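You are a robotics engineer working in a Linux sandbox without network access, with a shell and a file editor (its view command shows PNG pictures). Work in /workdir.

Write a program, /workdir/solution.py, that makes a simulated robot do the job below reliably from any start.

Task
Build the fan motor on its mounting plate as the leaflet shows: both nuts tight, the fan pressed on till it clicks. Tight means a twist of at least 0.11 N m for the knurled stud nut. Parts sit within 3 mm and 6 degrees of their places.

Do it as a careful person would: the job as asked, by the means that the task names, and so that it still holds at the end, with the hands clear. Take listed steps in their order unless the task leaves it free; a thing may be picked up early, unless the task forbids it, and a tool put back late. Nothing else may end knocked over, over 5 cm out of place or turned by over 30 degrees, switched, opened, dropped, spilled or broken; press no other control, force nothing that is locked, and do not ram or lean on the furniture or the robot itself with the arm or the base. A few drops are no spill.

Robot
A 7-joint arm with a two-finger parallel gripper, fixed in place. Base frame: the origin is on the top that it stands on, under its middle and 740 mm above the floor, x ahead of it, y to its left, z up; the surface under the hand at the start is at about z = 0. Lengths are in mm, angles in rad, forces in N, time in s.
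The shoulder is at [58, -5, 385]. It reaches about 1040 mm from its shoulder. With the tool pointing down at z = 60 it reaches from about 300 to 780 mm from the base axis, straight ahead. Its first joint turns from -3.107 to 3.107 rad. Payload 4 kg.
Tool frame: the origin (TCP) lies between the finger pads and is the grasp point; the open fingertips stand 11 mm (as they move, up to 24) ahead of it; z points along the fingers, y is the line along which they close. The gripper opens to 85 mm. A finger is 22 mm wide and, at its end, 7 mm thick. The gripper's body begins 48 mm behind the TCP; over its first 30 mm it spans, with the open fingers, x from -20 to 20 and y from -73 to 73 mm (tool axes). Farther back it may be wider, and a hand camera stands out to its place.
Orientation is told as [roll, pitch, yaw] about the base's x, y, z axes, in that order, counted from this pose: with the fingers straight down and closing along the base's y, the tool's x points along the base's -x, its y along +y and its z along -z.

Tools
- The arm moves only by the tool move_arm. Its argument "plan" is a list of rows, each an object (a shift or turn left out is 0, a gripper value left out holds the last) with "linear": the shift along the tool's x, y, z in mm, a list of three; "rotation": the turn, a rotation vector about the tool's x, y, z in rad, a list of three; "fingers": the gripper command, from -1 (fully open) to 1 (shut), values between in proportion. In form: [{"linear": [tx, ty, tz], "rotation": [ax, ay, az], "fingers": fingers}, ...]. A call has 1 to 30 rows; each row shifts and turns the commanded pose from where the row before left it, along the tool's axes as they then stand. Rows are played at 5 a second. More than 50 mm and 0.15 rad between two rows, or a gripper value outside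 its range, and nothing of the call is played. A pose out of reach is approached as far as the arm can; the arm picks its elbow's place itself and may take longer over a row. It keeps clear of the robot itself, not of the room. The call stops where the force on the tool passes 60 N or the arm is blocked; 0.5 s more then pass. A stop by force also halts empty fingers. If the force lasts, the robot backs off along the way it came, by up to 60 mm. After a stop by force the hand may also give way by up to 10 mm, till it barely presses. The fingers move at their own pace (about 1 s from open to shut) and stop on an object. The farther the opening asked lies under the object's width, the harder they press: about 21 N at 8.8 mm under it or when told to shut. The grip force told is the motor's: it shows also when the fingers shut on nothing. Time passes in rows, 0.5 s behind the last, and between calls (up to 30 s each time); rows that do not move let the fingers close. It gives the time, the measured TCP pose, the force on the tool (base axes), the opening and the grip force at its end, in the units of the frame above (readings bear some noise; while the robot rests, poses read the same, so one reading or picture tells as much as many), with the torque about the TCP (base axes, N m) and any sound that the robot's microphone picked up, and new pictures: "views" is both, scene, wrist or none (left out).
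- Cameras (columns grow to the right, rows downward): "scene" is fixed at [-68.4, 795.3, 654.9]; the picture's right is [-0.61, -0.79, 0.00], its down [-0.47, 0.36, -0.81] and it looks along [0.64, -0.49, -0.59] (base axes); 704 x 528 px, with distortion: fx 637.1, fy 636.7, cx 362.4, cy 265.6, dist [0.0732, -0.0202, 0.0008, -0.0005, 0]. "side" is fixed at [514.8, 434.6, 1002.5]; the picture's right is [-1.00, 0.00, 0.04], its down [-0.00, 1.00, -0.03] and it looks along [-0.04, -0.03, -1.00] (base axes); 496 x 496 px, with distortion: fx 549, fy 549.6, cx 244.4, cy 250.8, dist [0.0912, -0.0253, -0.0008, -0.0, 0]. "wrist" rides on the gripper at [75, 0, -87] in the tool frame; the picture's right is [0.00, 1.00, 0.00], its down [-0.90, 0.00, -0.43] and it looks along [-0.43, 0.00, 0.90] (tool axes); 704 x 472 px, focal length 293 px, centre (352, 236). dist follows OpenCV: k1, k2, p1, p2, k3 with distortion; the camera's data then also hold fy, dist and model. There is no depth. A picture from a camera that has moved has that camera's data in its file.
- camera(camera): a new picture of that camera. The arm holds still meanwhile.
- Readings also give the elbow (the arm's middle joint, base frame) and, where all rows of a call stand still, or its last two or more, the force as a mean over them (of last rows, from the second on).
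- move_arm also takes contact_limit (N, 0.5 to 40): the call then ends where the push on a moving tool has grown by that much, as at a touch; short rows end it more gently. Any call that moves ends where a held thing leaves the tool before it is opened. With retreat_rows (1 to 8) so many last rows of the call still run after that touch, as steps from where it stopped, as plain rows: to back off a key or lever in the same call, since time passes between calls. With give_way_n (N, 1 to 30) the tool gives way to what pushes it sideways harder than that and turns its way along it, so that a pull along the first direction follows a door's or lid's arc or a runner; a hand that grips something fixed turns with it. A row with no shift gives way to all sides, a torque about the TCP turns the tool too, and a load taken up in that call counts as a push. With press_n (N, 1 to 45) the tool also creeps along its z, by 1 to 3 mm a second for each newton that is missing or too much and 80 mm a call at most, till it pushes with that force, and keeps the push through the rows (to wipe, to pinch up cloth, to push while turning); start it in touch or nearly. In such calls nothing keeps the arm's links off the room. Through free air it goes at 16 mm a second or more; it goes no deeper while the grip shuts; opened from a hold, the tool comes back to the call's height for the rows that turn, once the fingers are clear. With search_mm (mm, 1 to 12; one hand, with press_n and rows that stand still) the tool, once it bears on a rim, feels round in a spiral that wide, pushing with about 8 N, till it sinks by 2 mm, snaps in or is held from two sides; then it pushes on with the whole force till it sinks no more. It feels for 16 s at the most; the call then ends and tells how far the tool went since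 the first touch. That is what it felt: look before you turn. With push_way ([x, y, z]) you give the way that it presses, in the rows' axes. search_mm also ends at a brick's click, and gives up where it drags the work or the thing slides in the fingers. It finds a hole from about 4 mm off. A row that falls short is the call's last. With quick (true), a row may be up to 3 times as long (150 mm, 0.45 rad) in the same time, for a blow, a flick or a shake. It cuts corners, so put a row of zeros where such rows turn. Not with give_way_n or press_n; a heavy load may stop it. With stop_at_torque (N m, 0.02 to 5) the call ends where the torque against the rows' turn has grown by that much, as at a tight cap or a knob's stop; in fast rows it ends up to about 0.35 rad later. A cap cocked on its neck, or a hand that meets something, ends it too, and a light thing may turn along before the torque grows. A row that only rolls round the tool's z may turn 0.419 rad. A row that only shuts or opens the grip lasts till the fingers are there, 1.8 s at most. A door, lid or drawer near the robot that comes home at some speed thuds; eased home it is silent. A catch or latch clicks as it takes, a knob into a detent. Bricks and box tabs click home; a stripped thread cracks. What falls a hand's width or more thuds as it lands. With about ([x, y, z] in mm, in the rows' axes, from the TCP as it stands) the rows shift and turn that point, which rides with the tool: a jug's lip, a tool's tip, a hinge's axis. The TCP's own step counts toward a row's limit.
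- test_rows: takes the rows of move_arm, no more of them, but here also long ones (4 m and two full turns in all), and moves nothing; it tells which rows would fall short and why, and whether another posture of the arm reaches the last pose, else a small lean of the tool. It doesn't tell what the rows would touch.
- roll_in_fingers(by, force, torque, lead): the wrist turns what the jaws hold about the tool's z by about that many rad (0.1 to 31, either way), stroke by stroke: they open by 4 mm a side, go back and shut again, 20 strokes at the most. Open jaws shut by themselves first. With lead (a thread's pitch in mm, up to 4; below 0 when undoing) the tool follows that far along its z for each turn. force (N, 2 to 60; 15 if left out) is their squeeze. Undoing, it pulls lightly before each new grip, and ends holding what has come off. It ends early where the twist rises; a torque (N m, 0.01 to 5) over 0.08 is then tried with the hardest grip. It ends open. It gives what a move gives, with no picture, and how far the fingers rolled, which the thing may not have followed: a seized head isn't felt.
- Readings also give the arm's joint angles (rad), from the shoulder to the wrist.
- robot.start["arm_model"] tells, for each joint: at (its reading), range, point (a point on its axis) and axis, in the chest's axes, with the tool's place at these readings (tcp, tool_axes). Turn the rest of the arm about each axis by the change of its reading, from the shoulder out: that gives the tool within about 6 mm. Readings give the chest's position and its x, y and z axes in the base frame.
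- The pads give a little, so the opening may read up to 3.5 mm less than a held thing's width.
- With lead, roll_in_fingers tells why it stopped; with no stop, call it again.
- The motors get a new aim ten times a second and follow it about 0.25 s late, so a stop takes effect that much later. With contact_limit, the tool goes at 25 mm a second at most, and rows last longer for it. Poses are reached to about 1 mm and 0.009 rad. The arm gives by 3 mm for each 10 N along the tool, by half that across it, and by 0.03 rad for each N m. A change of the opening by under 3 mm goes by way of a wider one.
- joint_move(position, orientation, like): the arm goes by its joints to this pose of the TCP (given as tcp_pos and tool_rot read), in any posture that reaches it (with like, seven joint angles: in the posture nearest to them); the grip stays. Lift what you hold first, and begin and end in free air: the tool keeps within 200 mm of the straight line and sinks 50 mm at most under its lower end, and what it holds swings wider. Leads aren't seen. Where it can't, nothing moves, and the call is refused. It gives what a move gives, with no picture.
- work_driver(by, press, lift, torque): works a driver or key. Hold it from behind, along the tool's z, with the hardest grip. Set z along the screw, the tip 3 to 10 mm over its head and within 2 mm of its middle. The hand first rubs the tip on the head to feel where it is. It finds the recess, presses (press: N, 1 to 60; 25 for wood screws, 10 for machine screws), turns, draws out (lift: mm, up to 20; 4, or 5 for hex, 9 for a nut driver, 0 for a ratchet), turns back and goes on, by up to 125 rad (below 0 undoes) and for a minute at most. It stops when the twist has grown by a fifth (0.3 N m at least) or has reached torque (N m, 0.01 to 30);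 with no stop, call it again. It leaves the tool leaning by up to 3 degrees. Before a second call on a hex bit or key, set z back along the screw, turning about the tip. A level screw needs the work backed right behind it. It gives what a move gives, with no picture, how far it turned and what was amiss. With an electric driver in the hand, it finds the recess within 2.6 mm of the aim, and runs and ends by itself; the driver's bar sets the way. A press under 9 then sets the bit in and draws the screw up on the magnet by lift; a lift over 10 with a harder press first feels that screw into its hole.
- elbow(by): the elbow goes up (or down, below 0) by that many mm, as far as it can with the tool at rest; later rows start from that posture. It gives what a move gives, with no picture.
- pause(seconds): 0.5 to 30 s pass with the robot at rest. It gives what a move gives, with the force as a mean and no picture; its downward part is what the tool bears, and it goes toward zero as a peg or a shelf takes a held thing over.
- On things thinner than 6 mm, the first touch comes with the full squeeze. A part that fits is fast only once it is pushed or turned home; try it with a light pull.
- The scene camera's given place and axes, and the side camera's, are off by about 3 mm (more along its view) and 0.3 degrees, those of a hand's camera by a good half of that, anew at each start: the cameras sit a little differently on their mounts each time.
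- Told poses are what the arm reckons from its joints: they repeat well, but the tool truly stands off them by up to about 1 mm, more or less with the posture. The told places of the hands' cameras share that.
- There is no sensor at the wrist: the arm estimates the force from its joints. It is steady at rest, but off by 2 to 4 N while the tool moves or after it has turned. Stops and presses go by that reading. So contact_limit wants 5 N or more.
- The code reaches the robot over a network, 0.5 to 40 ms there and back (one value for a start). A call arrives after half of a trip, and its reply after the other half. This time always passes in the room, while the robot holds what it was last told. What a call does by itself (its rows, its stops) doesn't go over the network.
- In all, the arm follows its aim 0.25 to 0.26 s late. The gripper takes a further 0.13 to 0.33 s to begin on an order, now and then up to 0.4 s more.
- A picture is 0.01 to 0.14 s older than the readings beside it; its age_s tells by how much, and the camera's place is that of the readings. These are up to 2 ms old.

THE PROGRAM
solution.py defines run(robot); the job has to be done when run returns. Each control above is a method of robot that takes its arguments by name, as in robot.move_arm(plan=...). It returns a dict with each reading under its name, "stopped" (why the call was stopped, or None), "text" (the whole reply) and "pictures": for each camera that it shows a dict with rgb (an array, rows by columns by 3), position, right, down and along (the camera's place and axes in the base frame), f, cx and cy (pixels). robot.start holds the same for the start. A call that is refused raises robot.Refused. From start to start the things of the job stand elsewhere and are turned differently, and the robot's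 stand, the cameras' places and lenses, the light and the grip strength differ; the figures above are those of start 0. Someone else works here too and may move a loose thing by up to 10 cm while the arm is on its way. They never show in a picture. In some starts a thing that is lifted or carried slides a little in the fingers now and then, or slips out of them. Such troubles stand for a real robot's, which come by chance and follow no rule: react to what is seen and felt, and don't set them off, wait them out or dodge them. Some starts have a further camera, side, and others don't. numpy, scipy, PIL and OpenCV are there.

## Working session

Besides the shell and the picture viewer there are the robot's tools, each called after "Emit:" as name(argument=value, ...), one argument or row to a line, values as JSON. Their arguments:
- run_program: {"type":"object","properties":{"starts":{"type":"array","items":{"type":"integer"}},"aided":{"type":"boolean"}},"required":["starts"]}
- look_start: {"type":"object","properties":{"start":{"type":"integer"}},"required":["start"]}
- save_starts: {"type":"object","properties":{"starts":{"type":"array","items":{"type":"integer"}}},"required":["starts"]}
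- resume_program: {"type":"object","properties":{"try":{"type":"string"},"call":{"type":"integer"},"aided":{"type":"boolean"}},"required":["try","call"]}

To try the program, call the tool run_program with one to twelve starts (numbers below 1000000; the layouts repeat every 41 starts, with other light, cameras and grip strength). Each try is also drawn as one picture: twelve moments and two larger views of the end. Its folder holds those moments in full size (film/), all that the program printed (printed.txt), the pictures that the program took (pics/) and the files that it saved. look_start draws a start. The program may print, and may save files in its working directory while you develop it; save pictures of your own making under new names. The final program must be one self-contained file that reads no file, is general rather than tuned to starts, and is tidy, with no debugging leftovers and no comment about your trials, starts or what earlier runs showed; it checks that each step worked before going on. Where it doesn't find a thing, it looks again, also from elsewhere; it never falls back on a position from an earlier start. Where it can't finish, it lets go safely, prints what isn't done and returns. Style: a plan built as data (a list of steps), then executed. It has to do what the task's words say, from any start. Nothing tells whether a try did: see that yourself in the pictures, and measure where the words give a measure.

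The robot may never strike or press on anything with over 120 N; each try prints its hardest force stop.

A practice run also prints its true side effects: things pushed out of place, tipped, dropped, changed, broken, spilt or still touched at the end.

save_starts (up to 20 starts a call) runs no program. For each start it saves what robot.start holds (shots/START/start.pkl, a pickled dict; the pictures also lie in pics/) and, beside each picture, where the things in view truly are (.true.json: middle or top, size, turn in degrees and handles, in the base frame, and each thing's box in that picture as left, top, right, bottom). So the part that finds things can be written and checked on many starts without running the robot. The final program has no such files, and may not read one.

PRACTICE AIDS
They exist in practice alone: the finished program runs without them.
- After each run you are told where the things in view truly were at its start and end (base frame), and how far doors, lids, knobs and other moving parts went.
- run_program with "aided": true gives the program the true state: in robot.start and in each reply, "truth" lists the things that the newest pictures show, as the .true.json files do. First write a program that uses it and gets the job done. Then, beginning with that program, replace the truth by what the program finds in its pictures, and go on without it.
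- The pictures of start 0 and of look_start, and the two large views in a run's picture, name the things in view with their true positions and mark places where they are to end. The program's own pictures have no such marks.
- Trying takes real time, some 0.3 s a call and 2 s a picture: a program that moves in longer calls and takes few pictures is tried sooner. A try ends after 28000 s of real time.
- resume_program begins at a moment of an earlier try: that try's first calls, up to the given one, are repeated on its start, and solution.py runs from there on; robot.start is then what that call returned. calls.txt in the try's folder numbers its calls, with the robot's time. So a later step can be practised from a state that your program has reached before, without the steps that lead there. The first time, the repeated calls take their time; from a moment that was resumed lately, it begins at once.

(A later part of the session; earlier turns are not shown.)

```bash
cd /workdir && cat src/b_parts.py src/e_bench.py
```

```text
# ---------------------------------------------------------------- the parts and the plan

STUD = 29
STUD_TOP = 104
SHAFT_TOP = 126
TABLE, BOARD, PLATE_TOP = 0, 8, 12
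STUD_HOLES = [disc(6, -STUD), disc(6, STUD)]
BLADE = np.array([(8, -4.1), (34.2, -16), (40.1, -9.4), (42.2, 0), (40.1, 9.4), (34.2, 16), (8, 4.1)])
ON_EDGE, ON_SIDE, CROSSWISE = (turn(axis, np.pi / 2) for axis in (X, Y, Z))

# period: the turn after which the part looks the same (0 for a round one)
# stock: the height of its foot where it is laid out
# reversible: whether it is the same upside down
# upright, fallen: the grips on it when it stands and when it has tipped over, the best one first
Part = namedtuple("Part", "name shape period stock reversible upright fallen", defaults=(False, (), ()))
# rot: how the part lies; the fingers then close along y, across this width, on this point of it
Grip = namedtuple("Grip", "width point rot", defaults=(np.eye(3),))

PLATE = Part("mounting plate", Shape(
    Prism(box(-61.6, 61.6, -47.6, 79.6), 0, PLATE_TOP),
    Prism(box(29.8, 37, 30.4, 54.4), PLATE_TOP, 47.9),
    Prism(box(-37, -29.8, 30.4, 54.4), PLATE_TOP, 47.9),
    Prism(box(-16, 16, 32.4, 52.4), PLATE_TOP, 41),
    *(Prism(disc(14, x), PLATE_TOP, 26) for x in (-STUD, STUD)),
    *(Prism(disc(4.1, x), PLATE_TOP, STUD_TOP) for x in (-STUD, STUD)),
), 2 * np.pi, TABLE)

BRACKET = Part("bearing bracket", Shape(
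    Prism(mirrored((8, -12.3), (37.2, -6.2), (37.2, 6.2), (8, 12.3)), 0, 8, [*STUD_HOLES, disc(7)], [disc(14.8)]),
), np.pi, 15, True, [Grip(24, (0, 0, 1.5)), Grip(74, (0, 0, 1.5), CROSSWISE)],
    [Grip(74, (0, 0, 4), CROSSWISE @ ON_EDGE), Grip(8, (0, 0, 4), ON_EDGE)])

SPACER = Part("spacer", Shape(
    Prism(disc(12.8), 0, 14, [disc(6.2)]),
), 0, BOARD, True, [Grip(13, (0, 0, 6.5))],
    [Grip(13, (0, 0, 7), ON_SIDE), *(Grip(14, (0, y, 7), CROSSWISE @ ON_SIDE) for y in (0, -7, 7))])

FRAME = Part("frame", Shape(
    Prism(mirrored((31.1, -22.4), (36.2, -17.2), (36.2, 54.2), (24, 54.2), (24, 48.2), (28.2, 48.2),
                   (28.2, 35.8), (24, 35.8), (24, 20)), 0, 18, [*STUD_HOLES, disc(32)]),
), 2 * np.pi, BOARD, False, [Grip(42, (0, -1.1, 7)), Grip(72, (0, 6, 7), CROSSWISE)])

COIL = Part("coil", Shape(
    Prism(box(20.1, 22.1, -13, 13), 0, 32),
    Prism(box(-22.1, -20.1, -13, 13), 0, 32),
    Prism(box(-28, 28, -5.9, 5.9), 7.2, 24.8),
    Prism(rounded(28, 23.4, 4.3), -20, 20, pose=Pose(16 * Z, ON_SIDE)),
), np.pi, BOARD, True, [Grip(26, (0, 0, 22)), Grip(56, (0, 0, 18), CROSSWISE)],
    [Grip(56, (0, 0, 16), CROSSWISE @ ON_EDGE), Grip(28, (0, 0, 16), ON_EDGE)])

ROTOR = Part("rotor", Shape(
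    Prism(disc(4.4), 0, 106),
    Prism(disc(12), 14.6, 58.4),
    Prism(disc(27.7), 24.6, 48.4),
), 0, 10, False, [Grip(6, (0, 0, 66))], [Grip(6, (0, 0, 80), ON_SIDE), Grip(30, (0, 0, 38), ON_SIDE)])

NUT = Part("nut", Shape(
    Prism(disc(15.5), 0, 12, [disc(6.2)]),
), 0, BOARD, True, [Grip(16, (0, 0, 6.5))],
    [Grip(16, (0, 0, 6), ON_SIDE), *(Grip(12, (0, y, 6), CROSSWISE @ ON_SIDE) for y in (0, -6, 6))])

FAN = Part("fan", Shape(
    Prism(disc(16), 0, 26),
    *(Prism(BLADE, -0.6, 0.6, pose=Pose(6.2 * Z, turn(Z, 0.4 * np.pi * k + np.pi) @ turn(X, 0.315)))
      for k in range(5)),
), 0.4 * np.pi, BOARD, False, [Grip(18, (0, 0, 19))])

PARTS = BRACKET, SPACER, FRAME, COIL, ROTOR, NUT, FAN

# seat: the place of the part's foot on the plate; entries: the heights at which it meets a pin or a bore
Step = namedtuple("Step", "action what part seat entries", defaults=(None, None, ()))

PLAN = [
    Step("find", "the plate and the parts"),
    Step("mount", "the lower bracket", BRACKET, (0, 0, 26), [STUD_TOP]),
    Step("mount", "the first lower spacer", SPACER, (STUD, 0, 34), [STUD_TOP]),
    Step("mount", "the second lower spacer", SPACER, (-STUD, 0, 34), [STUD_TOP]),
    Step("mount", "the frame", FRAME, (0, 0, 48), [STUD_TOP]),
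    Step("mount", "the coil", COIL, (0, 42.2, 41), [59]),
    Step("mount", "the rotor", ROTOR, (0, 0, 20), [42, 34]),
    Step("mount", "the first upper spacer", SPACER, (STUD, 0, 66), [STUD_TOP]),
    Step("mount", "the second upper spacer", SPACER, (-STUD, 0, 66), [STUD_TOP]),
    Step("mount", "the upper bracket", BRACKET, (0, 0, 80), [SHAFT_TOP, STUD_TOP]),
    Step("mount", "the first nut", NUT, (STUD, 0, 93), [STUD_TOP]),
    Step("tighten", "the first nut", NUT, (STUD, 0, 88)),
    Step("mount", "the second nut", NUT, (-STUD, 0, 93), [STUD_TOP]),
    Step("tighten", "the second nut", NUT, (-STUD, 0, 88)),
    Step("mount", "the fan", FAN, (0, 0, 114), [SHAFT_TOP]),
    Step("press", "the fan", FAN, (0, 0, 114)),
]


# ---------------------------------------------------------------- finding things

SEEN, SURE = 0.42, 0.6
LEANS = sorted([*np.linspace(-0.4, 0.4, 41), 0.5, 0.65, -0.5, -0.65, -0.9], key=abs)

Grasp = namedtuple("Grasp", "tool grip")


def grips_on(part, pose):
    return part.fallen if part.fallen and pose.tilt > 0.8 else part.upright


def is_round(part):
    """Whether the part is round where it is gripped."""
    return part.period < np.pi


def is_small(part):
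    return norm(part.shape.size) < 40


def slant(part, held):
    """The angle between the fingers and the downward axis of a part held at this pose."""
    along = -held.rot[2, 2]
    return np.arccos(np.clip(abs(along) if part.reversible else along, -1, 1))


def grasp_on(pose, grip, floor, yaw, lean):
    """The grasp that has the pads' lower end on a grip's point, with the fingertips off the floor."""
    tool = hand(pose(grip.point), yaw, lean) @ Pose([-10 * np.sin(lean), 0, 4 - fingertip(grip.width)])
    return Grasp(tool + max(0, floor + 1.5 - tool([11 * np.sign(lean), 0, fingertip(grip.width)])[2]) * Z, grip)


def grasps_on(part, pose, floor):
    """All grasps on a part that are within reach."""
    grips = grips_on(part, pose)
    yaws = np.arange(0, 6.28, np.pi / 6 if is_round(part) and grips is part.upright else np.pi)
    grasps = (grasp_on(pose, grip, floor, yaw + Pose(rot=pose.rot @ grip.rot.T).yaw, lean)
              for grip, yaw, lean in product(grips, yaws, LEANS))
    return [grasp for grasp in grasps if reachable(grasp.tool)]


class Bench:
    """What is known of the plate and the loose parts, and the looking that keeps it up to date."""

    def __init__(self, arm):
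        self.arm = arm
        self.motor = PLATE.shape
        self.plate = self.middle = self.surroundings = None
        self.boards, self.first_views, self.sighted = [], [], []
        self.tried, self.missed = [], []

    def survey(self):
        """Finds the plate and the parts from high up, beginning where the scene camera shows the boards."""
        arm = self.arm
        boards = View(arm.robot.start["pictures"]["scene"]).boards()
        spots = [np.mean(boards, axis=0)] if len(boards) == 2 else []
        spots += [520 * turn(Z, bearing)[:, 0] for bearing in (0.6, 1.0, 0.2)]
        self.middle = spots[0]
        arm.unwind(self.middle)
        for spot in spots:
            overview = arm.look(hand(spot - 25 * Y, -np.pi / 2).at_height(340), OPEN)
            self.middle, self.boards, self.surroundings = spot, overview.boards(), overview.surroundings()
            score, plate = self.spot_plate(overview)
            if score > 0.35 and self.calibrate(overview, plate):
                self.first_views = [arm.look(tool) for tool in (above(board, 200) for board in self.boards) if tool]
                for part in PARTS:
                    self.note(self.first_views, part, part.upright[:1])
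                return
            arm.rise(340)
        raise Failure("the mounting plate is not to be seen")

    def calibrate(self, overview, plate):
        """Looks at the plate from three sides, for its place and for how the camera sits on the hand."""
        middle = plate(PLATE.shape.middle)
        views = [self.arm.look(hand(middle + 15 * turn(Z, yaw)[:, 0], yaw).at_height(150))
                 for yaw in (-np.pi / 2, -np.pi, 0)]
        for reach in (12, 5):
            score, plate = fit([*views, overview], PLATE.shape, plate, [10, 10, 0.7, 0, 0, 0.2], reach=reach,
                               mount_slack=[2, 2, 3, 0.003, 0.003, 0.003])
        if score > 0.5:
            self.plate, self.arm.mount_error = plate, overview.mount_error
        return score > 0.5

    def clearance(self, point):
        return norm(self.surroundings[:, :2] - point[:2]).min(initial=999) - 2

    def on_bench(self, point):
        return self.clearance(point) > 2 and norm(point - self.middle) < 440 and above(point) is not None

    def on_plate(self, point):
        return PLATE.shape.holds(self.plate.inverse()([*point[:2], PLATE_TOP / 2]))

    def tops(self):
        """The tops of the motor, of the leaflet and of the table round them."""
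        return np.concatenate([self.motor.tops(self.plate), self.surroundings, *grid(self.plate.pos, 300, 6, TABLE)])

    def loose_tops(self):
        """The tops of the loose parts that are known for sure."""
        tops = [part.shape.tops(match.pose) for part, match in self.sighted if match.score > SURE]
        return np.concatenate([np.empty((0, 3)), *tops])

    def spot_plate(self, view):
        def allowed(point):
            return view.board[view.cells(grid(point, 45, 6, TABLE))].mean() < 0.3 and self.on_bench(point)

        poses = guesses(view, PLATE, TABLE, allowed, count=8)
        return best(fit([view], self.motor, pose.turned(turn(Z, yaw) @ pose.rot, PLATE.shape.middle),
                        flat_slack(PLATE, pose)) for pose in poses for yaw in np.arange(4) * np.pi / 2)

    def track_plate(self, view, load=()):
        """Follows the plate, which is loose, in a new picture, and tells whether it is still near its place."""
        blockers = [(self.motor, self.plate), *load]
        score, plate = best(fit([view], PLATE.shape, start, [3, 3, 1, 0, 0, 0.02], blockers)
                            for start in (self.plate, view.aligned(self.motor, self.plate)))
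        if score > 0.5:
            self.plate = plate.at_height(self.plate.pos[2])
        return score > 0.5

    def find_plate(self):
        """Looks for the plate round where it last stood."""
        for view in self.look_round(self.plate(PLATE.shape.middle), 260):
            score, plate = self.spot_plate(view)
            if score > SEEN:
                self.plate = plate
                return
        raise Failure("the mounting plate is no longer to be seen")

    def look_round(self, first, height):
        """Yields views of the bench, beginning at a point."""
        known = sorted([*self.boards, self.plate.pos], key=lambda spot: norm(spot - first))
        shifts = (0, 0, 0), (-70, 90, 0), (90, -30, 0), (-70, -30, 0), (90, 90, 0)
        for spot in (first, *(spot + shift for shift in shifts for spot in known)):
            tool = above(spot, height)
            if tool and headroom(tool, OPEN, self.surroundings) > 0:
                self.arm.rise(height)
                yield self.arm.look(tool, None if self.arm.loaded else OPEN)

    def standing_out(self, view, part, pose):
        """How far a view bears out that a thing of this outline lies there by itself, from 0 to 1."""
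        own, square = view.silhouette(part.shape, pose), np.ones((3, 3))
        ring = np.argwhere(cv2.dilate(own, square, iterations=4) > cv2.dilate(own, square))[::4]
        around = view.on_plane(ring[:, ::-1], TABLE)
        clear = view.ground[tuple(ring.T)] | view.behind(self.motor, self.plate, around)
        if self.clearance(pose.pos) < 20:
            clear |= [self.clearance(point) < 3 for point in around]
        clear = clear[view.shows(around)]
        filled = ~view.ground[cv2.erode(own, square) > 0]
        unhidden = ~view.behind(self.motor, self.plate, pose(part.shape.points[::len(part.shape.points) // 50]))
        shares = [(test.sum() + 1) / (len(test) + 1) for test in (clear, filled, unhidden)]
        return min(1, *np.divide(shares, (0.78 if is_small(part) else 0.4, 0.72, 0.7))) ** 2

    def note(self, views, part, grips, least=SURE):
        """Keeps the likely places of a part: the sure ones first, and those by their distance from the plate."""
        matches = []
        for view, grip in product(views, grips):
            poses = guesses(view, part, BOARD, self.on_bench, grip.rot)
            alone = (pose for pose in poses if self.standing_out(view, part, pose) > 0.5)
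            matches += [self.settle([view], part, pose) for pose in islice(alone, 12 if is_small(part) else 4)]
        middle, distinct = part.shape.middle, []
        for match in sorted(matches, key=lambda m: -m.score):
            if match.score > least and all(norm(match.pose(middle) - m.pose(middle)) > norm(part.shape.size) / 2
                                           for m in distinct):
                distinct.append(match)
        distinct.sort(key=lambda m: (-min(m.score, SURE), norm(m.pose.pos - self.plate.pos)))
        self.forget(part)
        self.sighted += [(part, match) for match in distinct]

    def forget(self, part):
        self.sighted = [sighting for sighting in self.sighted if sighting[0] is not part]

    def known_places(self, part):
        """Yields and forgets the sightings of a part, but for those that have often come to nothing."""
        for sighting in [sighting for sighting in self.sighted if sighting[0] is part]:
            self.sighted = [other for other in self.sighted if other is not sighting]
            pose = sighting[1].pose
            self.tried.append(pose(part.shape.middle))
            if sum(norm(place - self.tried[-1]) < 10 for place in self.tried) < 4:
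                yield pose

    def sightings(self, part, lost_at=None):
        """Yields places where a part may be: those known, then ever less sure ones from new pictures."""
        yield from self.known_places(part)
        for count, view in enumerate(self.look_round(self.arm.tool.pos if lost_at is None else lost_at, 200)):
            self.note([view], part, [part.upright[0], *part.fallen[:1]], max(SEEN, 0.56 - 0.03 * count))
            yield from self.known_places(part)

    def floors(self, view, part, point):
        """The heights on which a part may rest here, by the colours round it."""
        if self.on_plate(point):
            return {PLATE_TOP}
        around = view.cells(grid(point, norm(part.shape.size) / 2 + 5, 2, point[2]))
        board, table = view.board[around].sum(), view.table[around].sum()
        return {*[part.stock, BOARD] * bool(5 * board >= table), *[TABLE] * bool(5 * table >= board)}

    def settle(self, views, part, pose):
        """Fits a part on the floor that suits the views best, or propped on something if that suits far better."""
        shape, lie, blockers = part.shape, grips_on(part, pose)[0].rot, [(self.motor, self.plate)]
        level = pose.turned(turn(Z, Pose(rot=pose.rot @ lie.T).yaw) @ lie, shape.middle)
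        sight = views[-1].camera.pos - pose(shape.middle)
        starts = [level + sight / sight[2] * (resting(part, lie, floor) - level.pos[2])
                  for floor in self.floors(views[-1], part, pose(shape.middle))]
        starts += [views[-1].aligned(shape, start) for start in starts]
        match = best(fit(views, shape, start, flat_slack(part, level), blockers) for start in starts)
        if 0.2 < match.score < 0.68 and (len(views) > 1 or not is_small(part)):
            starts = [match.pose.turned(turn(axis, 0.22) @ match.pose.rot, shape.middle) for axis in (X, Y, -X, -Y)]
            free = best(fit(views, shape, start, [5, 5, 5, 0.2, 0.2, 0.2], blockers) for start in (pose, *starts))
            propped = Pose(rot=free.pose.rot @ lie.T).tilt > max(0.05, 4.5 / norm(shape.size))
            if propped and -3 < free.pose(shape.points)[:, 2].min() < 28 and free.score > match.score + 0.1:
                match = free
        score, pose = match
        if is_round(part) and pose.tilt > 0.8:
            now = views[-1].likeness(shape, pose)[0]
            there_before = any(view.likeness(shape, view.aligned(shape, pose, 4))[0] > 0.7 * now
                               for view in self.first_views if view.shows(pose.pos))
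            score = (score + now) / 2 * (0.75 if there_before else 1)
        if self.motor.holds(self.plate.inverse()(pose(shape.points))).mean() > 0.15:
            score /= 2
        return Match(score * self.standing_out(views[-1], part, pose), pose)

    def clutter(self, view, part, pose, floor):
        """Points over whatever lies round a part."""
        points = grid(pose(part.shape.middle), 70, 2, floor)
        own = ndimage.binary_dilation(view.behind(part.shape, pose, points), iterations=2)
        bare = (view.ground if floor > TABLE + 3 else view.table)[view.cells(points)]
        motor = view.behind(self.motor, self.plate, points - 3 * Z)
        return points[ndimage.binary_opening(~(own | bare | motor))] + 12 * Z

    def choose_grasp(self, part, pose, view):
        """The grasp that has room, is in reach and holds the part nearest to upright; None if there is none."""
        floor = min(pose(part.shape.points)[:, 2].min() - 0.4, PLATE_TOP if self.on_plate(pose.pos) else BOARD)
        fixed, loose = np.concatenate([self.motor.tops(self.plate), self.surroundings]), self.loose_tops()
        clutter = self.clutter(view, part, pose, floor)

        def cost(grasp):
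            tool, opening = grasp.tool, grasp.grip.width + 10
            rank = [grip is grasp.grip for grip in grips_on(part, pose)].index(True)
            misses = sum(norm(tool.pos - other.pos) < 40 and abs(np.cos(tool.yaw - other.yaw)) > 0.8
                         for other, grip in self.missed if grip is grasp.grip)
            return (10 * np.sqrt(slant(part, tool.inverse() @ pose)) + 0.3 * abs(wrist_yaw(tool)) - 0.5 * tool.tilt
                    + 6 * np.sqrt(rank) + 12 * misses + 12 * (headroom(tool, opening, loose) < 0)
                    + 4 * (headroom(tool, opening, clutter) < 0) + (headroom(tool, opening + 8, clutter) < 0))

        for tool, grip in sorted(grasps_on(part, pose, floor), key=cost):
            if headroom(tool, grip.width + 10, fixed) > -1 and self.arm.can_reach(tool + 100 * Z, tool):
                return Grasp(tool, grip)
        return None

    def can_raise(self, part, pose):
        """Whether the hand can lean far enough over a part that lies on the table to stand it up afterwards."""
        grip, tops = part.fallen[0], self.tops()
        yaw = Pose(rot=pose.rot @ grip.rot.T).yaw
        tools = (grasp_on(pose, grip, TABLE, yaw + half, LEANS[-1]).tool for half in (0, np.pi))
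        return any(slant(part, tool.inverse() @ pose) < 0.9 and reachable(tool) and reachable(tool + 100 * Z)
                   and headroom(tool, grip.width + 10, tops) > -1 for tool in tools)

    def approach(self, part, pose):
        """Brings the open fingers over a sighted part. Gives its pose and the grasp, or None if it isn't there."""
        arm, middle = self.arm, pose(part.shape.middle)
        arm.rise()
        views = [arm.look(above(middle), OPEN)]
        score, pose = self.settle(views, part, pose)
        if score > 0.3 and (score < SURE or pose.tilt > 0.01 or abs(pose.pos[2] - part.stock) > 1):
            views.insert(0, arm.look(above(middle + 80 * Y) or above(middle - 80 * X)))
            score, pose = self.settle(views, part, pose)
        for near in (False, True):
            if near:
                views.insert(0, arm.look())
                score, pose = self.settle(views, part, pose)
                score = max(score, fit(views[:1], part.shape, pose, flat_slack(part, pose, 1), reach=3).score)
            grasp = score > SEEN and self.choose_grasp(part, pose, views[-1])
            if not grasp:
                return None
            self.hover(part, pose, grasp)
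        return pose, grasp

    def hover(self, part, pose, grasp):
        tool, grip = grasp
        over = tool + (pose(part.shape.points)[:, 2].max(initial=34) - pose(grip.point)[2] + 14) * Z
        if norm(over.pos - self.arm.aim.pos) > 15 or norm(rotvec(over.rot @ self.arm.aim.rot.T)) > 0.1:
            self.arm.rise()
            self.arm.go(over.at_height(max(over.pos[2], TRAVEL)), grip.width + 10)
        self.arm.go(over, grip.width + 10)

    def free_spots(self):
        """The middles of the widest bare stretches of table near the plate."""
        self.arm.rise(260)
        view = self.arm.look(above(self.plate.pos, 260))
        floor = grid(self.plate.pos, 260, 5, TABLE)
        bare = ndimage.binary_closing(view.table[view.cells(floor)]) & view.shows(floor)
        room = 5 * ndimage.distance_transform_edt(bare)
        merit = np.minimum(room, 75) - 0.1 * norm(floor - self.plate.pos)
        peaks = (merit == ndimage.maximum_filter(merit, 15)) & (room > 35)
        return floor[peaks][np.argsort(-merit[peaks])]
```

```bash
cd /workdir && cat src/a_geometry.py src/d_arm.py; cat hook.py
```

```text
"""Builds the fan motor on its mounting plate.

PLAN lists the leaflet's steps. The parts and the plate are found by fitting their shapes to pictures of
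the hand camera. Each step is checked by feel, sight or sound, and is taken up again if it has gone wrong.
"""

import re
from collections import namedtuple
from functools import cached_property
from itertools import islice, product

import cv2
import numpy as np
from scipy import ndimage
from scipy.spatial.transform import Rotation

# ---------------------------------------------------------------- geometry

X, Y, Z = np.eye(3)
DOWN = np.diag([-1.0, 1.0, -1.0])


def turn(axis, angle=1.0):
    return Rotation.from_rotvec(np.asarray(axis, float) * angle).as_matrix()


def rotvec(rot):
    return Rotation.from_matrix(rot).as_rotvec()


def norm(v):
    return np.linalg.norm(v, axis=-1)


def unit(v):
    return v / np.maximum(norm(v), 1e-9)[..., None]


def grid(middle, reach, step, z):
    """A level square of points."""
    flat = np.mgrid[-reach:reach:step, -reach:reach:step].transpose(1, 2, 0) + np.asarray(middle[:2], float)
    return np.insert(flat, 2, z, axis=2)


class Pose:
    """A rigid placement; called on points, it carries them to the outer frame."""

    def __init__(self, pos=(0, 0, 0), rot=np.eye(3)):
        self.pos, self.rot = np.array(pos, float), rot

    def __call__(self, points):
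        return np.asarray(points) @ self.rot.T + self.pos

    def __matmul__(self, other):
        return Pose(self(other.pos), self.rot @ other.rot)

    def __add__(self, shift):
        return Pose(self.pos + shift, self.rot)

    def inverse(self):
        return Pose(-self.pos @ self.rot, self.rot.T)

    def at_height(self, z):
        return Pose([*self.pos[:2], z], self.rot)

    def turned(self, rot, about):
        """Turned to a new orientation, with one of its own points staying in place."""
        return Pose(self(about) - rot @ about, rot)

    @property
    def yaw(self):
        return np.arctan2(-self.rot[0, 1], self.rot[1, 1])

    @property
    def tilt(self):
        return np.arccos(np.clip(self.rot[2, 2], -1, 1))


Prism = namedtuple("Prism", "outline low high holes marks pose", defaults=((), (), Pose()))
ROUND = 36


def disc(diameter, x=0.0):
    angles = np.arange(ROUND) * 2 * np.pi / ROUND
    return np.c_[np.cos(angles), np.sin(angles)] * diameter / 2 + [x, 0]


def rounded(length, width, radius):
    corner = disc(2 * radius) @ turn(Z, np.pi / ROUND)[:2, :2]
    return corner + np.sign(corner) * [length / 2 - radius, width / 2 - radius]


def box(x0, x1, y0, y1):
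    return np.array([(x0, y0), (x1, y0), (x1, y1), (x0, y1)], float)


def mirrored(*right_half):
    return np.array([*right_half, *[(-x, y) for x, y in reversed(right_half)]], float)


def prism_edges(prism, spacing=2.0):
    """Samples along a prism's edges: point, tangent and the two faces' normals."""
    samples = []
    loops = [prism.outline, *(hole[::-1] for hole in prism.holes), *prism.marks]
    for loop in loops:
        corners = np.c_[loop, np.zeros(len(loop))]
        sides = np.roll(corners, -1, 0) - corners
        tangents = unit(sides)
        normals = np.cross(tangents, Z)
        ends = np.cumsum(norm(sides))
        count = max(16, int(ends[-1] / spacing))
        for along in (np.arange(count) + 0.5) * ends[-1] / count:
            i = np.searchsorted(ends, along)
            point = corners[i] + sides[i] + tangents[i] * (along - ends[i])
            samples.append((point + prism.high * Z, tangents[i], normals[i], Z))
            samples.append((point + prism.low * Z, tangents[i], normals[i], -Z))
        if loop is prism.outline:
            for z in np.arange(prism.low + 1.5, prism.high - 1, spacing):
                samples += [(c + z * Z, Z, normals[i - 1], normals[i]) for i, c in enumerate(corners)]
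    samples = np.array(samples) @ prism.pose.rot.T
    samples[:, 0] += prism.pose.pos
    return samples


def prism_points(prism):
    """Points that fill a prism, a millimetre apart."""
    low = np.floor(prism.outline.min(0))
    mask = np.zeros(np.ceil((prism.outline.max(0) - low) * 4 + 1).astype(int)[::-1], np.uint8)
    cv2.fillPoly(mask, [np.int32(np.round((loop - low) * 4)) for loop in (prism.outline, *prism.holes)], 1)
    flat = np.argwhere(mask[::4, ::4].T) + low
    heights = np.linspace(prism.low + 0.4, prism.high - 0.4, int(prism.high - prism.low) + 1)
    return prism.pose(np.c_[np.tile(flat, (len(heights), 1)), np.repeat(heights, len(flat))])


class Shape:
    """A solid made of prisms, with the edges that a camera can see on it."""

    def __init__(self, *prisms):
        self.prisms = prisms
        self.points = np.concatenate([prism_points(p) for p in prisms])
        self.low = np.floor(self.points.min(0)) - 2
        self.size = np.ptp(self.points, axis=0)
        self.middle = self.points.min(0) + self.size / 2
        self.cells = np.zeros((self.size + 6).astype(int), bool)
        self.cells[tuple(np.round(self.points - self.low).astype(int).T)] = True
        edges = np.concatenate([prism_edges(p) for p in prisms])
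        self.edges = edges[~self.holds(self.beside(edges))]

    @staticmethod
    def beside(edges):
        return edges[:, 0] + 1.2 * unit(edges[:, 2] + edges[:, 3])

    def holds(self, points):
        cells = np.clip((points - self.low + 0.5).astype(int), 0, np.array(self.cells.shape) - 1)
        return self.cells[cells[..., 0], cells[..., 1], cells[..., 2]]

    def hides(self, points, eye):
        sight = unit(eye - points)
        nearest = ((self.middle - points) * sight).sum(1) - norm(self.size) / 2
        steps = np.maximum(nearest, 0.5) + np.arange(0, norm(self.size), 1.5)[:, None]
        return self.holds(points + steps[..., None] * sight).any(0)

    def outline(self, pose, eye, rough=False):
        """Points and tangents, in the base frame, of the visible rims of upward faces.

        A rough outline also has the hidden ones, and the streaks of shine along a lying cylinder.
        """
        eye, up = pose.inverse()(eye), pose.rot[2]
        point, tangent, first, second = self.edges.transpose(1, 0, 2)
        facing = [(normal * (eye - point)).sum(1) > 0 for normal in (first, second)]
        smooth = (first * second).sum(1) > 0.97
        streak = rough & (tangent[:, 2] > 0.99) & facing[0] & (first @ up > 0.5)
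        grazed = ((facing[0] != facing[1]) | streak) & (abs(tangent @ up) < 0.7)
        edges = self.edges[np.where(smooth, grazed, np.maximum(first @ up, second @ up) > 0.5)]
        if not rough:
            edges = edges[~self.hides(self.beside(edges), eye)]
        return pose(edges[:, 0]), edges[:, 1] @ pose.rot.T

    def tops(self, pose):
        """Its highest points, 2 mm apart, in the base frame."""
        points = pose(self.points)
        points = points[np.argsort(-points[:, 2])]
        return points[np.unique(points[:, :2] // 2 @ [1, 4096], return_index=True)[1]]

    def placed(self, pose):
        return [p._replace(pose=pose @ p.pose) for p in self.prisms]


# ---------------------------------------------------------------- the arm

OPEN = 85
TRAVEL = 165
TOUCH = 10
SHOULDER = np.array([60, 0, 385])
STRETCH = 720


class Setback(Exception):
    """Something went wrong that another attempt may put right."""


class Failure(Exception):
    """The job cannot go on."""


def hand(pos, yaw=0.0, lean=0.0):
    """A tool pose with the fingers down; a positive lean tips the hand towards its camera."""
    return Pose(pos, turn(Z, yaw) @ turn(Y, -lean) @ DOWN)


def wrist_yaw(tool):
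    """The tool's yaw, counted within the wrist's range."""
    return (tool.yaw + 1.5 * np.pi) % (2 * np.pi) - 1.5 * np.pi


def to_wrist(tool):
    return tool([0, 0, -309.5]) - SHOULDER


def reachable(tool):
    bearing = np.arctan2(tool.pos[1], tool.pos[0])
    return 300 < norm(to_wrist(tool)) < STRETCH and -4.7 < wrist_yaw(tool) - bearing < 0.02


def above(point, height=TRAVEL):
    """A pose within reach from which the camera looks down on a point; None if there is none."""
    poses = (hand([point[0] + 20 - back, point[1], height], 0, lean)
             for back in sorted(range(-120, 200, 20), key=abs)
             for lean in np.arange(0, 0.01 + max(back, 0) / 150, 0.05))
    return next(filter(reachable, poses), None)


def way(start, end, shares):
    """Poses between two poses, which keep within the wrist's range and the arm's reach."""
    first, last = (turn(Z, -wrist_yaw(tool)) @ tool.rot for tool in (start, end))
    swing, lean = wrist_yaw(end) - wrist_yaw(start), rotvec(last @ first.T)
    tools = [Pose(start.pos + share * (end.pos - start.pos),
                  turn(Z, wrist_yaw(start) + share * swing) @ turn(lean, share) @ first) for share in shares]
    stretch = max(STRETCH, norm(to_wrist(start)), norm(to_wrist(end)))
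    return [tool + min(0, stretch - norm(to_wrist(tool))) * unit(to_wrist(tool) * [1, 1, 0]) for tool in tools]


def rows_along(poses):
    steps = [before.inverse() @ after for before, after in zip(poses, poses[1:])]
    return [{"linear": step.pos.tolist(), "rotation": rotvec(step.rot).tolist()} for step in steps]


def path(start, end, pace=None):
    """Rows from one pose to another, of pace mm each or else eased in and out."""
    angle = sum(norm(row["rotation"]) for row in rows_along(way(start, end, np.linspace(0, 1, 9))))
    count = int(np.ceil(max(norm(end.pos - start.pos) / (pace or 28), angle / 0.085, 1 if pace else 3)))
    shares = np.linspace(0, 1, count + 1)
    return rows_along(way(start, end, shares if pace else (1 - np.cos(np.pi * shares)) / 2))


def headroom(tool, opening, tops):
    """How far the hand can sink before it meets one of these points."""
    tip, inner = fingertip(opening), opening / 2
    boxes = np.array([[(-12, inner, tip - 22), (12, inner + 7.5, tip)],
                      [(-13, inner, tip - 40), (13, inner + 17, tip - 22)],
                      [(-20, inner + 3, -48), (20, inner + 40, tip - 40)],
                      [(-21, 0, -78), (21, 74, -48)],
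                      [(-45, 0, -140), (100, 55, -76)],
                      [(-50, 0, -330), (50, 50, -140)]])
    points, up = tool.inverse()(tops), tool.rot[2] + 1e-9
    room = np.inf
    for corners in np.concatenate([boxes, boxes * [1, -1, 1]]):
        ends = (corners[:, None] - points) / up
        enter, leave = ends.min(0).max(1), ends.max(0).min(1)
        room = enter[enter < leave].min(initial=room)
    return room


def fingers(opening):
    return {"fingers": float(np.clip(1 - 2 * opening / OPEN, -1, 1))}


class Arm:
    """The robot, moved by poses in the base frame."""

    def __init__(self, robot):
        self.robot, self.reply = robot, robot.start
        self.bias, self.pictures = np.zeros(6), 0
        self.aim = self.tool
        self.mount_error, self.cast = np.zeros(6), 1
        self.loaded = self.cramped = False
        self.heard = set()

    @property
    def tool(self):
        """The tool's reading, brought into line with the told places of the hand camera."""
        rot = Rotation.from_euler("xyz", self.reply["tool_rot"]).as_matrix() @ DOWN
        return Pose(self.reply["tcp_pos"] + self.bias[:3], turn(self.bias[3:]) @ rot)

    @property
    def opening(self):
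        return self.reply["grip_width"]

    def play(self, rows, **options):
        """Plays rows and tells why they were stopped, if they were."""
        self.reply = self.robot.move_arm(plan=rows, **options)
        stopped = self.reply["stopped"] or ""
        for sounds in re.findall("heard:(.*)", self.reply["text"]):
            self.heard.update(re.findall("[a-z]+", sounds))
        short = "out of reach" in self.reply["text"]
        self.cramped |= short
        if stopped or short:
            self.aim = self.tool
        if self.loaded and (self.opening < 2 or "left the tool" in stopped):
            self.loaded = False
            raise Setback("it slipped out of the fingers")
        return stopped

    def move(self, target, pace=None, opening=None, **options):
        rows = path(self.aim, target, pace)
        if opening is not None:
            rows[0].update(fingers(opening))
            rows.append(fingers(opening))
        self.aim = target
        return any(self.play(rows[i:i + 30], **options) for i in range(0, len(rows), 30))

    def go(self, target, opening=None):
        """Moves through free air, and learns from what is left of the way."""
        swings = norm(target.rot[:, 2] - self.aim.rot[:, 2]) > 0.4
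        stopped = self.move(target, opening=opening)
        if swings and not stopped:
            self.reply = self.robot.elbow(by=200)
        if not stopped and norm(self.tool.pos - target.pos) > 3:
            self.aim = self.tool
            stopped = self.move(target, contact_limit=2 * TOUCH)
        if stopped or norm(self.tool.pos - target.pos) > 6:
            raise Setback("the arm was held up on its way")
        self.aim = Pose(self.aim.pos + 0.4 * (self.tool.pos - self.aim.pos),
                        turn(rotvec(self.tool.rot @ self.aim.rot.T), 0.15) @ self.aim.rot)

    def feel(self, target, pace):
        """Moves till something bears the hand, and tells whether something does."""
        for _ in range(12):
            before = self.tool.pos
            if not self.move(target, pace, contact_limit=TOUCH):
                return False
            if norm(self.tool.pos - before) < 1:
                break
            pace = min(pace, 2)
        return True

    def rise(self, height=TRAVEL):
        if self.aim.pos[2] < height - 3:
            self.go(self.aim.at_height(height))

    def grip(self, opening):
        self.loaded = False
        self.play([fingers(opening)])

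    def roll(self, angle, rows=4):
        self.aim = self.aim @ Pose(rot=turn(Z, angle))
        if self.play([{"rotation": [0, 0, angle / rows]}] * rows):
            raise Setback("the hand was held up in its turn")

    def search(self):
        """Feels round for the hole with the held part, and lets it sink as far as it will."""
        self.play([{}] * 3, press_n=8, search_mm=3, push_way=(-self.aim.rot[2]).tolist())
        self.aim = self.tool

    def let_go(self):
        """Takes the pressure off, opens a little and draws the fingers up."""
        self.loaded = False
        self.move(self.aim.at_height(self.tool.pos[2]), pace=5)
        self.grip(max(self.opening + 5, 11))
        self.move(self.aim + 20 * Z, pace=8)
        self.rise()

    def look(self, tool=None, opening=None):
        if tool:
            self.go(tool, opening)
        picture = self.robot.camera(camera="wrist")["pictures"]["wrist"]
        if not self.pictures:
            palm = np.mean(picture["rgb"][-25:, 320:384], axis=(0, 1))
            self.cast = np.clip(palm / palm[1], 0.87, 1.12)
        view = View(picture, self.opening, self.mount_error, self.cast)
        self.pictures += 1
        self.bias += np.r_[view.tool.pos - self.tool.pos, rotvec(view.tool.rot @ self.tool.rot.T)] / self.pictures
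        return view

    def can_reach(self, *targets):
        poses = [self.aim] + [p for a, b in zip((self.aim, *targets), targets) for p in way(a, b, np.arange(1, 9) / 8)]
        return "fall short" not in self.robot.test_rows(plan=rows_along(poses))["text"]

    def unwind(self, spot):
        """Brings the arm, high over a spot, into the posture that it works in."""
        for _ in range(20):
            if self.aim.pos[2] < 380:
                self.move(self.aim.at_height(390))
        self.reply = self.robot.joint_move(position=[*spot[:2].tolist(), 380], orientation=[0, 0, -np.pi / 2],
                                           like=[0.3, 0.5, -0.56, 1.4, 0.28, 1.24, 0.67])
        self.aim, self.cramped = self.tool, False



# ======== DEV HOOKS
import pickle as _pk, traceback as _tb
np.set_printoptions(precision=1, suppress=True, linewidth=200)
_SUM=[]; _LOG=[]; _TXT=[]; _S=dict(tag='survey',truth=None,line='')
def _p(*a): _TXT.append(' '.join(str(x) for x in a))
def _q(s): _S['line']+=' '+s
class _R:
    def __init__(s,r): s._r=r; s.start=r.start; s.Refused=r.Refused; s.n=0
    def __getattr__(s,k):
        f=getattr(s._r,k)
        def g(**kw):
            r=f(**kw); s.n+=1
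            if k=='camera':
                _S['truth']=r.get('truth'); a=_S['job'].arm; p=dict(r['pictures'][kw['camera']]); p.update(name=f"{_S['tag']}#{len(_LOG)}",tcp=a.tool.pos,R=a.tool.rot,truth=r.get('truth'),w=a.opening,e=a.mount_error,plate=_S['job'].bench.plate and vars(_S['job'].bench.plate),held=_S['job'].held and vars(_S['job'].held)); _LOG.append(p); _p(s.n,'pic',p['name'])
            elif 'tcp_pos' in r:
                ex=[x for x in r['text'].split('\n') if not x.startswith(('clock','tcp_pos','tool_rot','ft_force','torque','grip_width','finger_force','joint','elbow','chest','mean'))]
                _p(s.n,r['clock'],len(kw.get('plan',())),{k:v for k,v in kw.items() if k!='plan'} or '',r['tcp_pos'],r['tool_rot'],'e',np.array(r['tcp_pos'])+_S['job'].arm.bias[:3]-_S['job'].arm.aim.pos,'F',r['ft_force'],r['torque'],'w',r['grip_width'],r['finger_force'],'el',int(r['elbow'][2]),np.array(r['joint angles'])[[2,4,5,6]],ex or '')
            return r
        return g
def _true(part,pose):
    n=part.name.split()[-1]; T=[t for t in _S['truth'] or [] if n in t['name'] and 'board' not in t['name']]
    if not T: return ''
    c=pose(part.shape.middle); t=min(T,key=lambda t:norm(c-t['centre'])); d=c-t['centre']
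    return '(%.1f %.1f %.1f)'%tuple(d)
def _wrap(cls,name,after=None,before=None):
    f=getattr(cls,name)
    def g(self,*a,**k):
        if before: before(self,*a)
        r=f(self,*a,**k)
        if after: after(self,r,*a)
        return r
    setattr(cls,name,g)
_fit,_best=fit,best
def fit(*a,**k):
    m=_fit(*a,**k); _S['m']=m
    _S['sh']=a[1]; return m
def best(ms):
    _S['m']=m=_best(ms)
    if _S['tag'].endswith('tighten') and _S['sh'] is NUT.shape:
        T=[t['yaw'] for t in _S['truth'] or [] if 'nut' in t['name'] and norm(np.subtract(t['centre'],m.pose.pos))<15]
        _p('NUT',round(m.score,2),np.round(m.pose.pos,2).tolist(),T); _q('%.2f/%d'%(m.pose.pos[2],m.score*100)+''.join('/%d'%t for t in T))
    return m
_wrap(Bench,'settle',lambda j,r,*a:_S.update(m=r))
_wrap(Bench,'note',lambda j,r,v,part,g,*a:_p('NOTE',part.name,[(round(float(m.score),2),m.pose.pos,round(np.degrees(m.pose.tilt))) for q,m in j.sighted if q is part]))
_wrap(Arm,'search',lambda j,r:_q('SEARCH'))
_wrap(Job,'set_down',before=lambda j:_q('DOWN'))
_wrap(Job,'placing',lambda j,r,*a:r[1] and _q('short%.1f'%r[1]))
_wrap(Job,'__init__',lambda j,r,*a:_S.update(job=j))
def _start(j,step):
    _SUM.append(_S['line']); _S['tag']=f"{[s is step for s in PLAN[1:]].index(True)}{step.part.name.split()[-1]}_{step.action}"; _S['line']=f"{j.arm.reply['clock']:.0f} {_S['tag'].replace('_mount','')}"; _p('=====',_S['tag'])
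for _n in ('mount','tighten','press'): _wrap(Job,_n,before=_start)
_wrap(Bench,'calibrate',lambda j,r,*a:_q(f"cal {_S['m'].score:.2f} {j.arm.mount_error[:3]} {_S['m'].pose.pos} bias {j.arm.bias[:3]} {j.arm.bias[3:]*1000}"))
_wrap(Bench,'approach',lambda j,r,part,*a:_q(f"A{_S['m'].score:.2f}"+(_true(part,_S['m'].pose)+('T%d'%np.degrees(r[0].tilt) if r[0].tilt>.01 else '') if r else 'X')))
_wrap(Job,'check_hold',lambda j,r,v:_q(f"H{_S['m'].score:.2f}"+_true(j.part,_S['m'].pose)+'s%.1f'%(j.held.pos[2]-_S['h'].pos[2])),lambda j,v:_S.update(h=j.held))
_wrap(Bench,'track_plate',lambda j,r,*v:_q(f"P{_S['m'].score:.2f}"+_true(PLATE,_S['m'].pose).rsplit(' ',1)[0]))
_wrap(Job,'insert',lambda j,r,step:_q(f"F{int(bool(r))} "))
_wrap(Job,'is_seated',lambda j,r,step:_q(f"S{_S['m'].score:.2f} {_S['m'].pose.pos[2]-step.seat[2]:.1f}"))
_run=run
def run(robot):
    try: _run(_R(robot))
    except Failure as e: print('FAIL',e)
    except Exception: print(_tb.format_exc()[-500:])
    finally:
        _SUM.append(_S['line']); open('sum.txt','w').write('\n'.join(_SUM)+'\n'); _pk.dump(_LOG,open('log.pkl','wb')); open('trace.txt','w').write('\n'.join(_TXT))
```

```bash
cd /workdir; sed -n 1,60p runs/029_start100/sum.txt | cut -c1-220
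```

```text
 cal 0.80 [-0.6  0.4 -5. ] [439.4 303.9  -0.3] bias [-0.5  0.1  0. ] [-0.5  0.2  0.3]
34 0bracket A0.75(-0.3 0.3 0.0) H0.73(-0.7 0.1 1.6)s-1.3 P0.89(0.1 0.2 F1 
89 1spacer A0.90(-0.2 0.5 0.0) H0.71(-0.1 -0.5 0.2)s-0.9 P0.87(-0.7 0.2 F1 
127 2spacer A0.86(-0.1 0.2 0.0) H0.78(-0.5 0.2 0.6)s-0.9 P0.87(-0.3 0.0 F1 
164 3frame A0.65(-0.3 0.1 0.0) H0.71(-1.1 0.0 1.5)s-1.1 P0.90(-0.6 -0.1 F1 
200 4coil A0.70(-0.2 0.2 0.0) H0.58(-0.2 0.6 0.5)s-0.5 P0.87(-0.4 -0.3 F1 
233 5rotor A0.94(0.1 -0.2 -0.0) H0.78(0.1 -0.1 0.9)s-0.8 P0.90(-0.2 -0.4 F1 
278 6spacer A0.88(0.1 -0.2 0.0) H0.73(0.5 0.2 0.2)s-0.6 P0.82(0.2 0.0 F1 
316 7spacer A0.86(0.1 0.5 0.0) H0.77(-0.5 -0.3 0.7)s-1.1 P0.83(-0.9 0.3 F1 
352 8bracket A0.80(-0.7 -0.5 0.0) H0.67(-0.2 -0.3 0.6)s-0.6 P0.88(-0.1 -0.1 F1 
388 9nut A0.91(-0.7 0.3 0.0) H0.77(-0.2 -0.1 1.4)s-1.0 P0.82(-0.4 0.3 F1 
423 10nut_tighten P0.77(-0.5 0.7 93.42/67/-153 92.49/69/-145 91.64/70/-142 91.34/68/-139 90.59/70/-135 89.83/67/-131 88.96/63/-127 88.89/65/-162 88.78/69/-163
705 11nut A0.90(-0.3 0.2 0.0)
734 11nut A0.91(0.2 -0.8 0.0) H0.77(-0.2 -0.3 1.0)s-0.9 P0.82(-0.1 -0.1 F1 
772 12nut_tighten P0.86(-0.1 0.9 93.50/61/-148 92.75/59/-145 91.90/64/-142 91.38/61/-140 90.10/69/-138 89.63/66/-137 88.46/66/-133 88.68/66/-160 88.20/66/-161
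1044 13fan A0.75(0.2 0.6 0.0) H0.65(-0.6 -0.4 0.9)s-0.9 P0.89(-0.5 -0.1 F1 
1082 14fan_press
```

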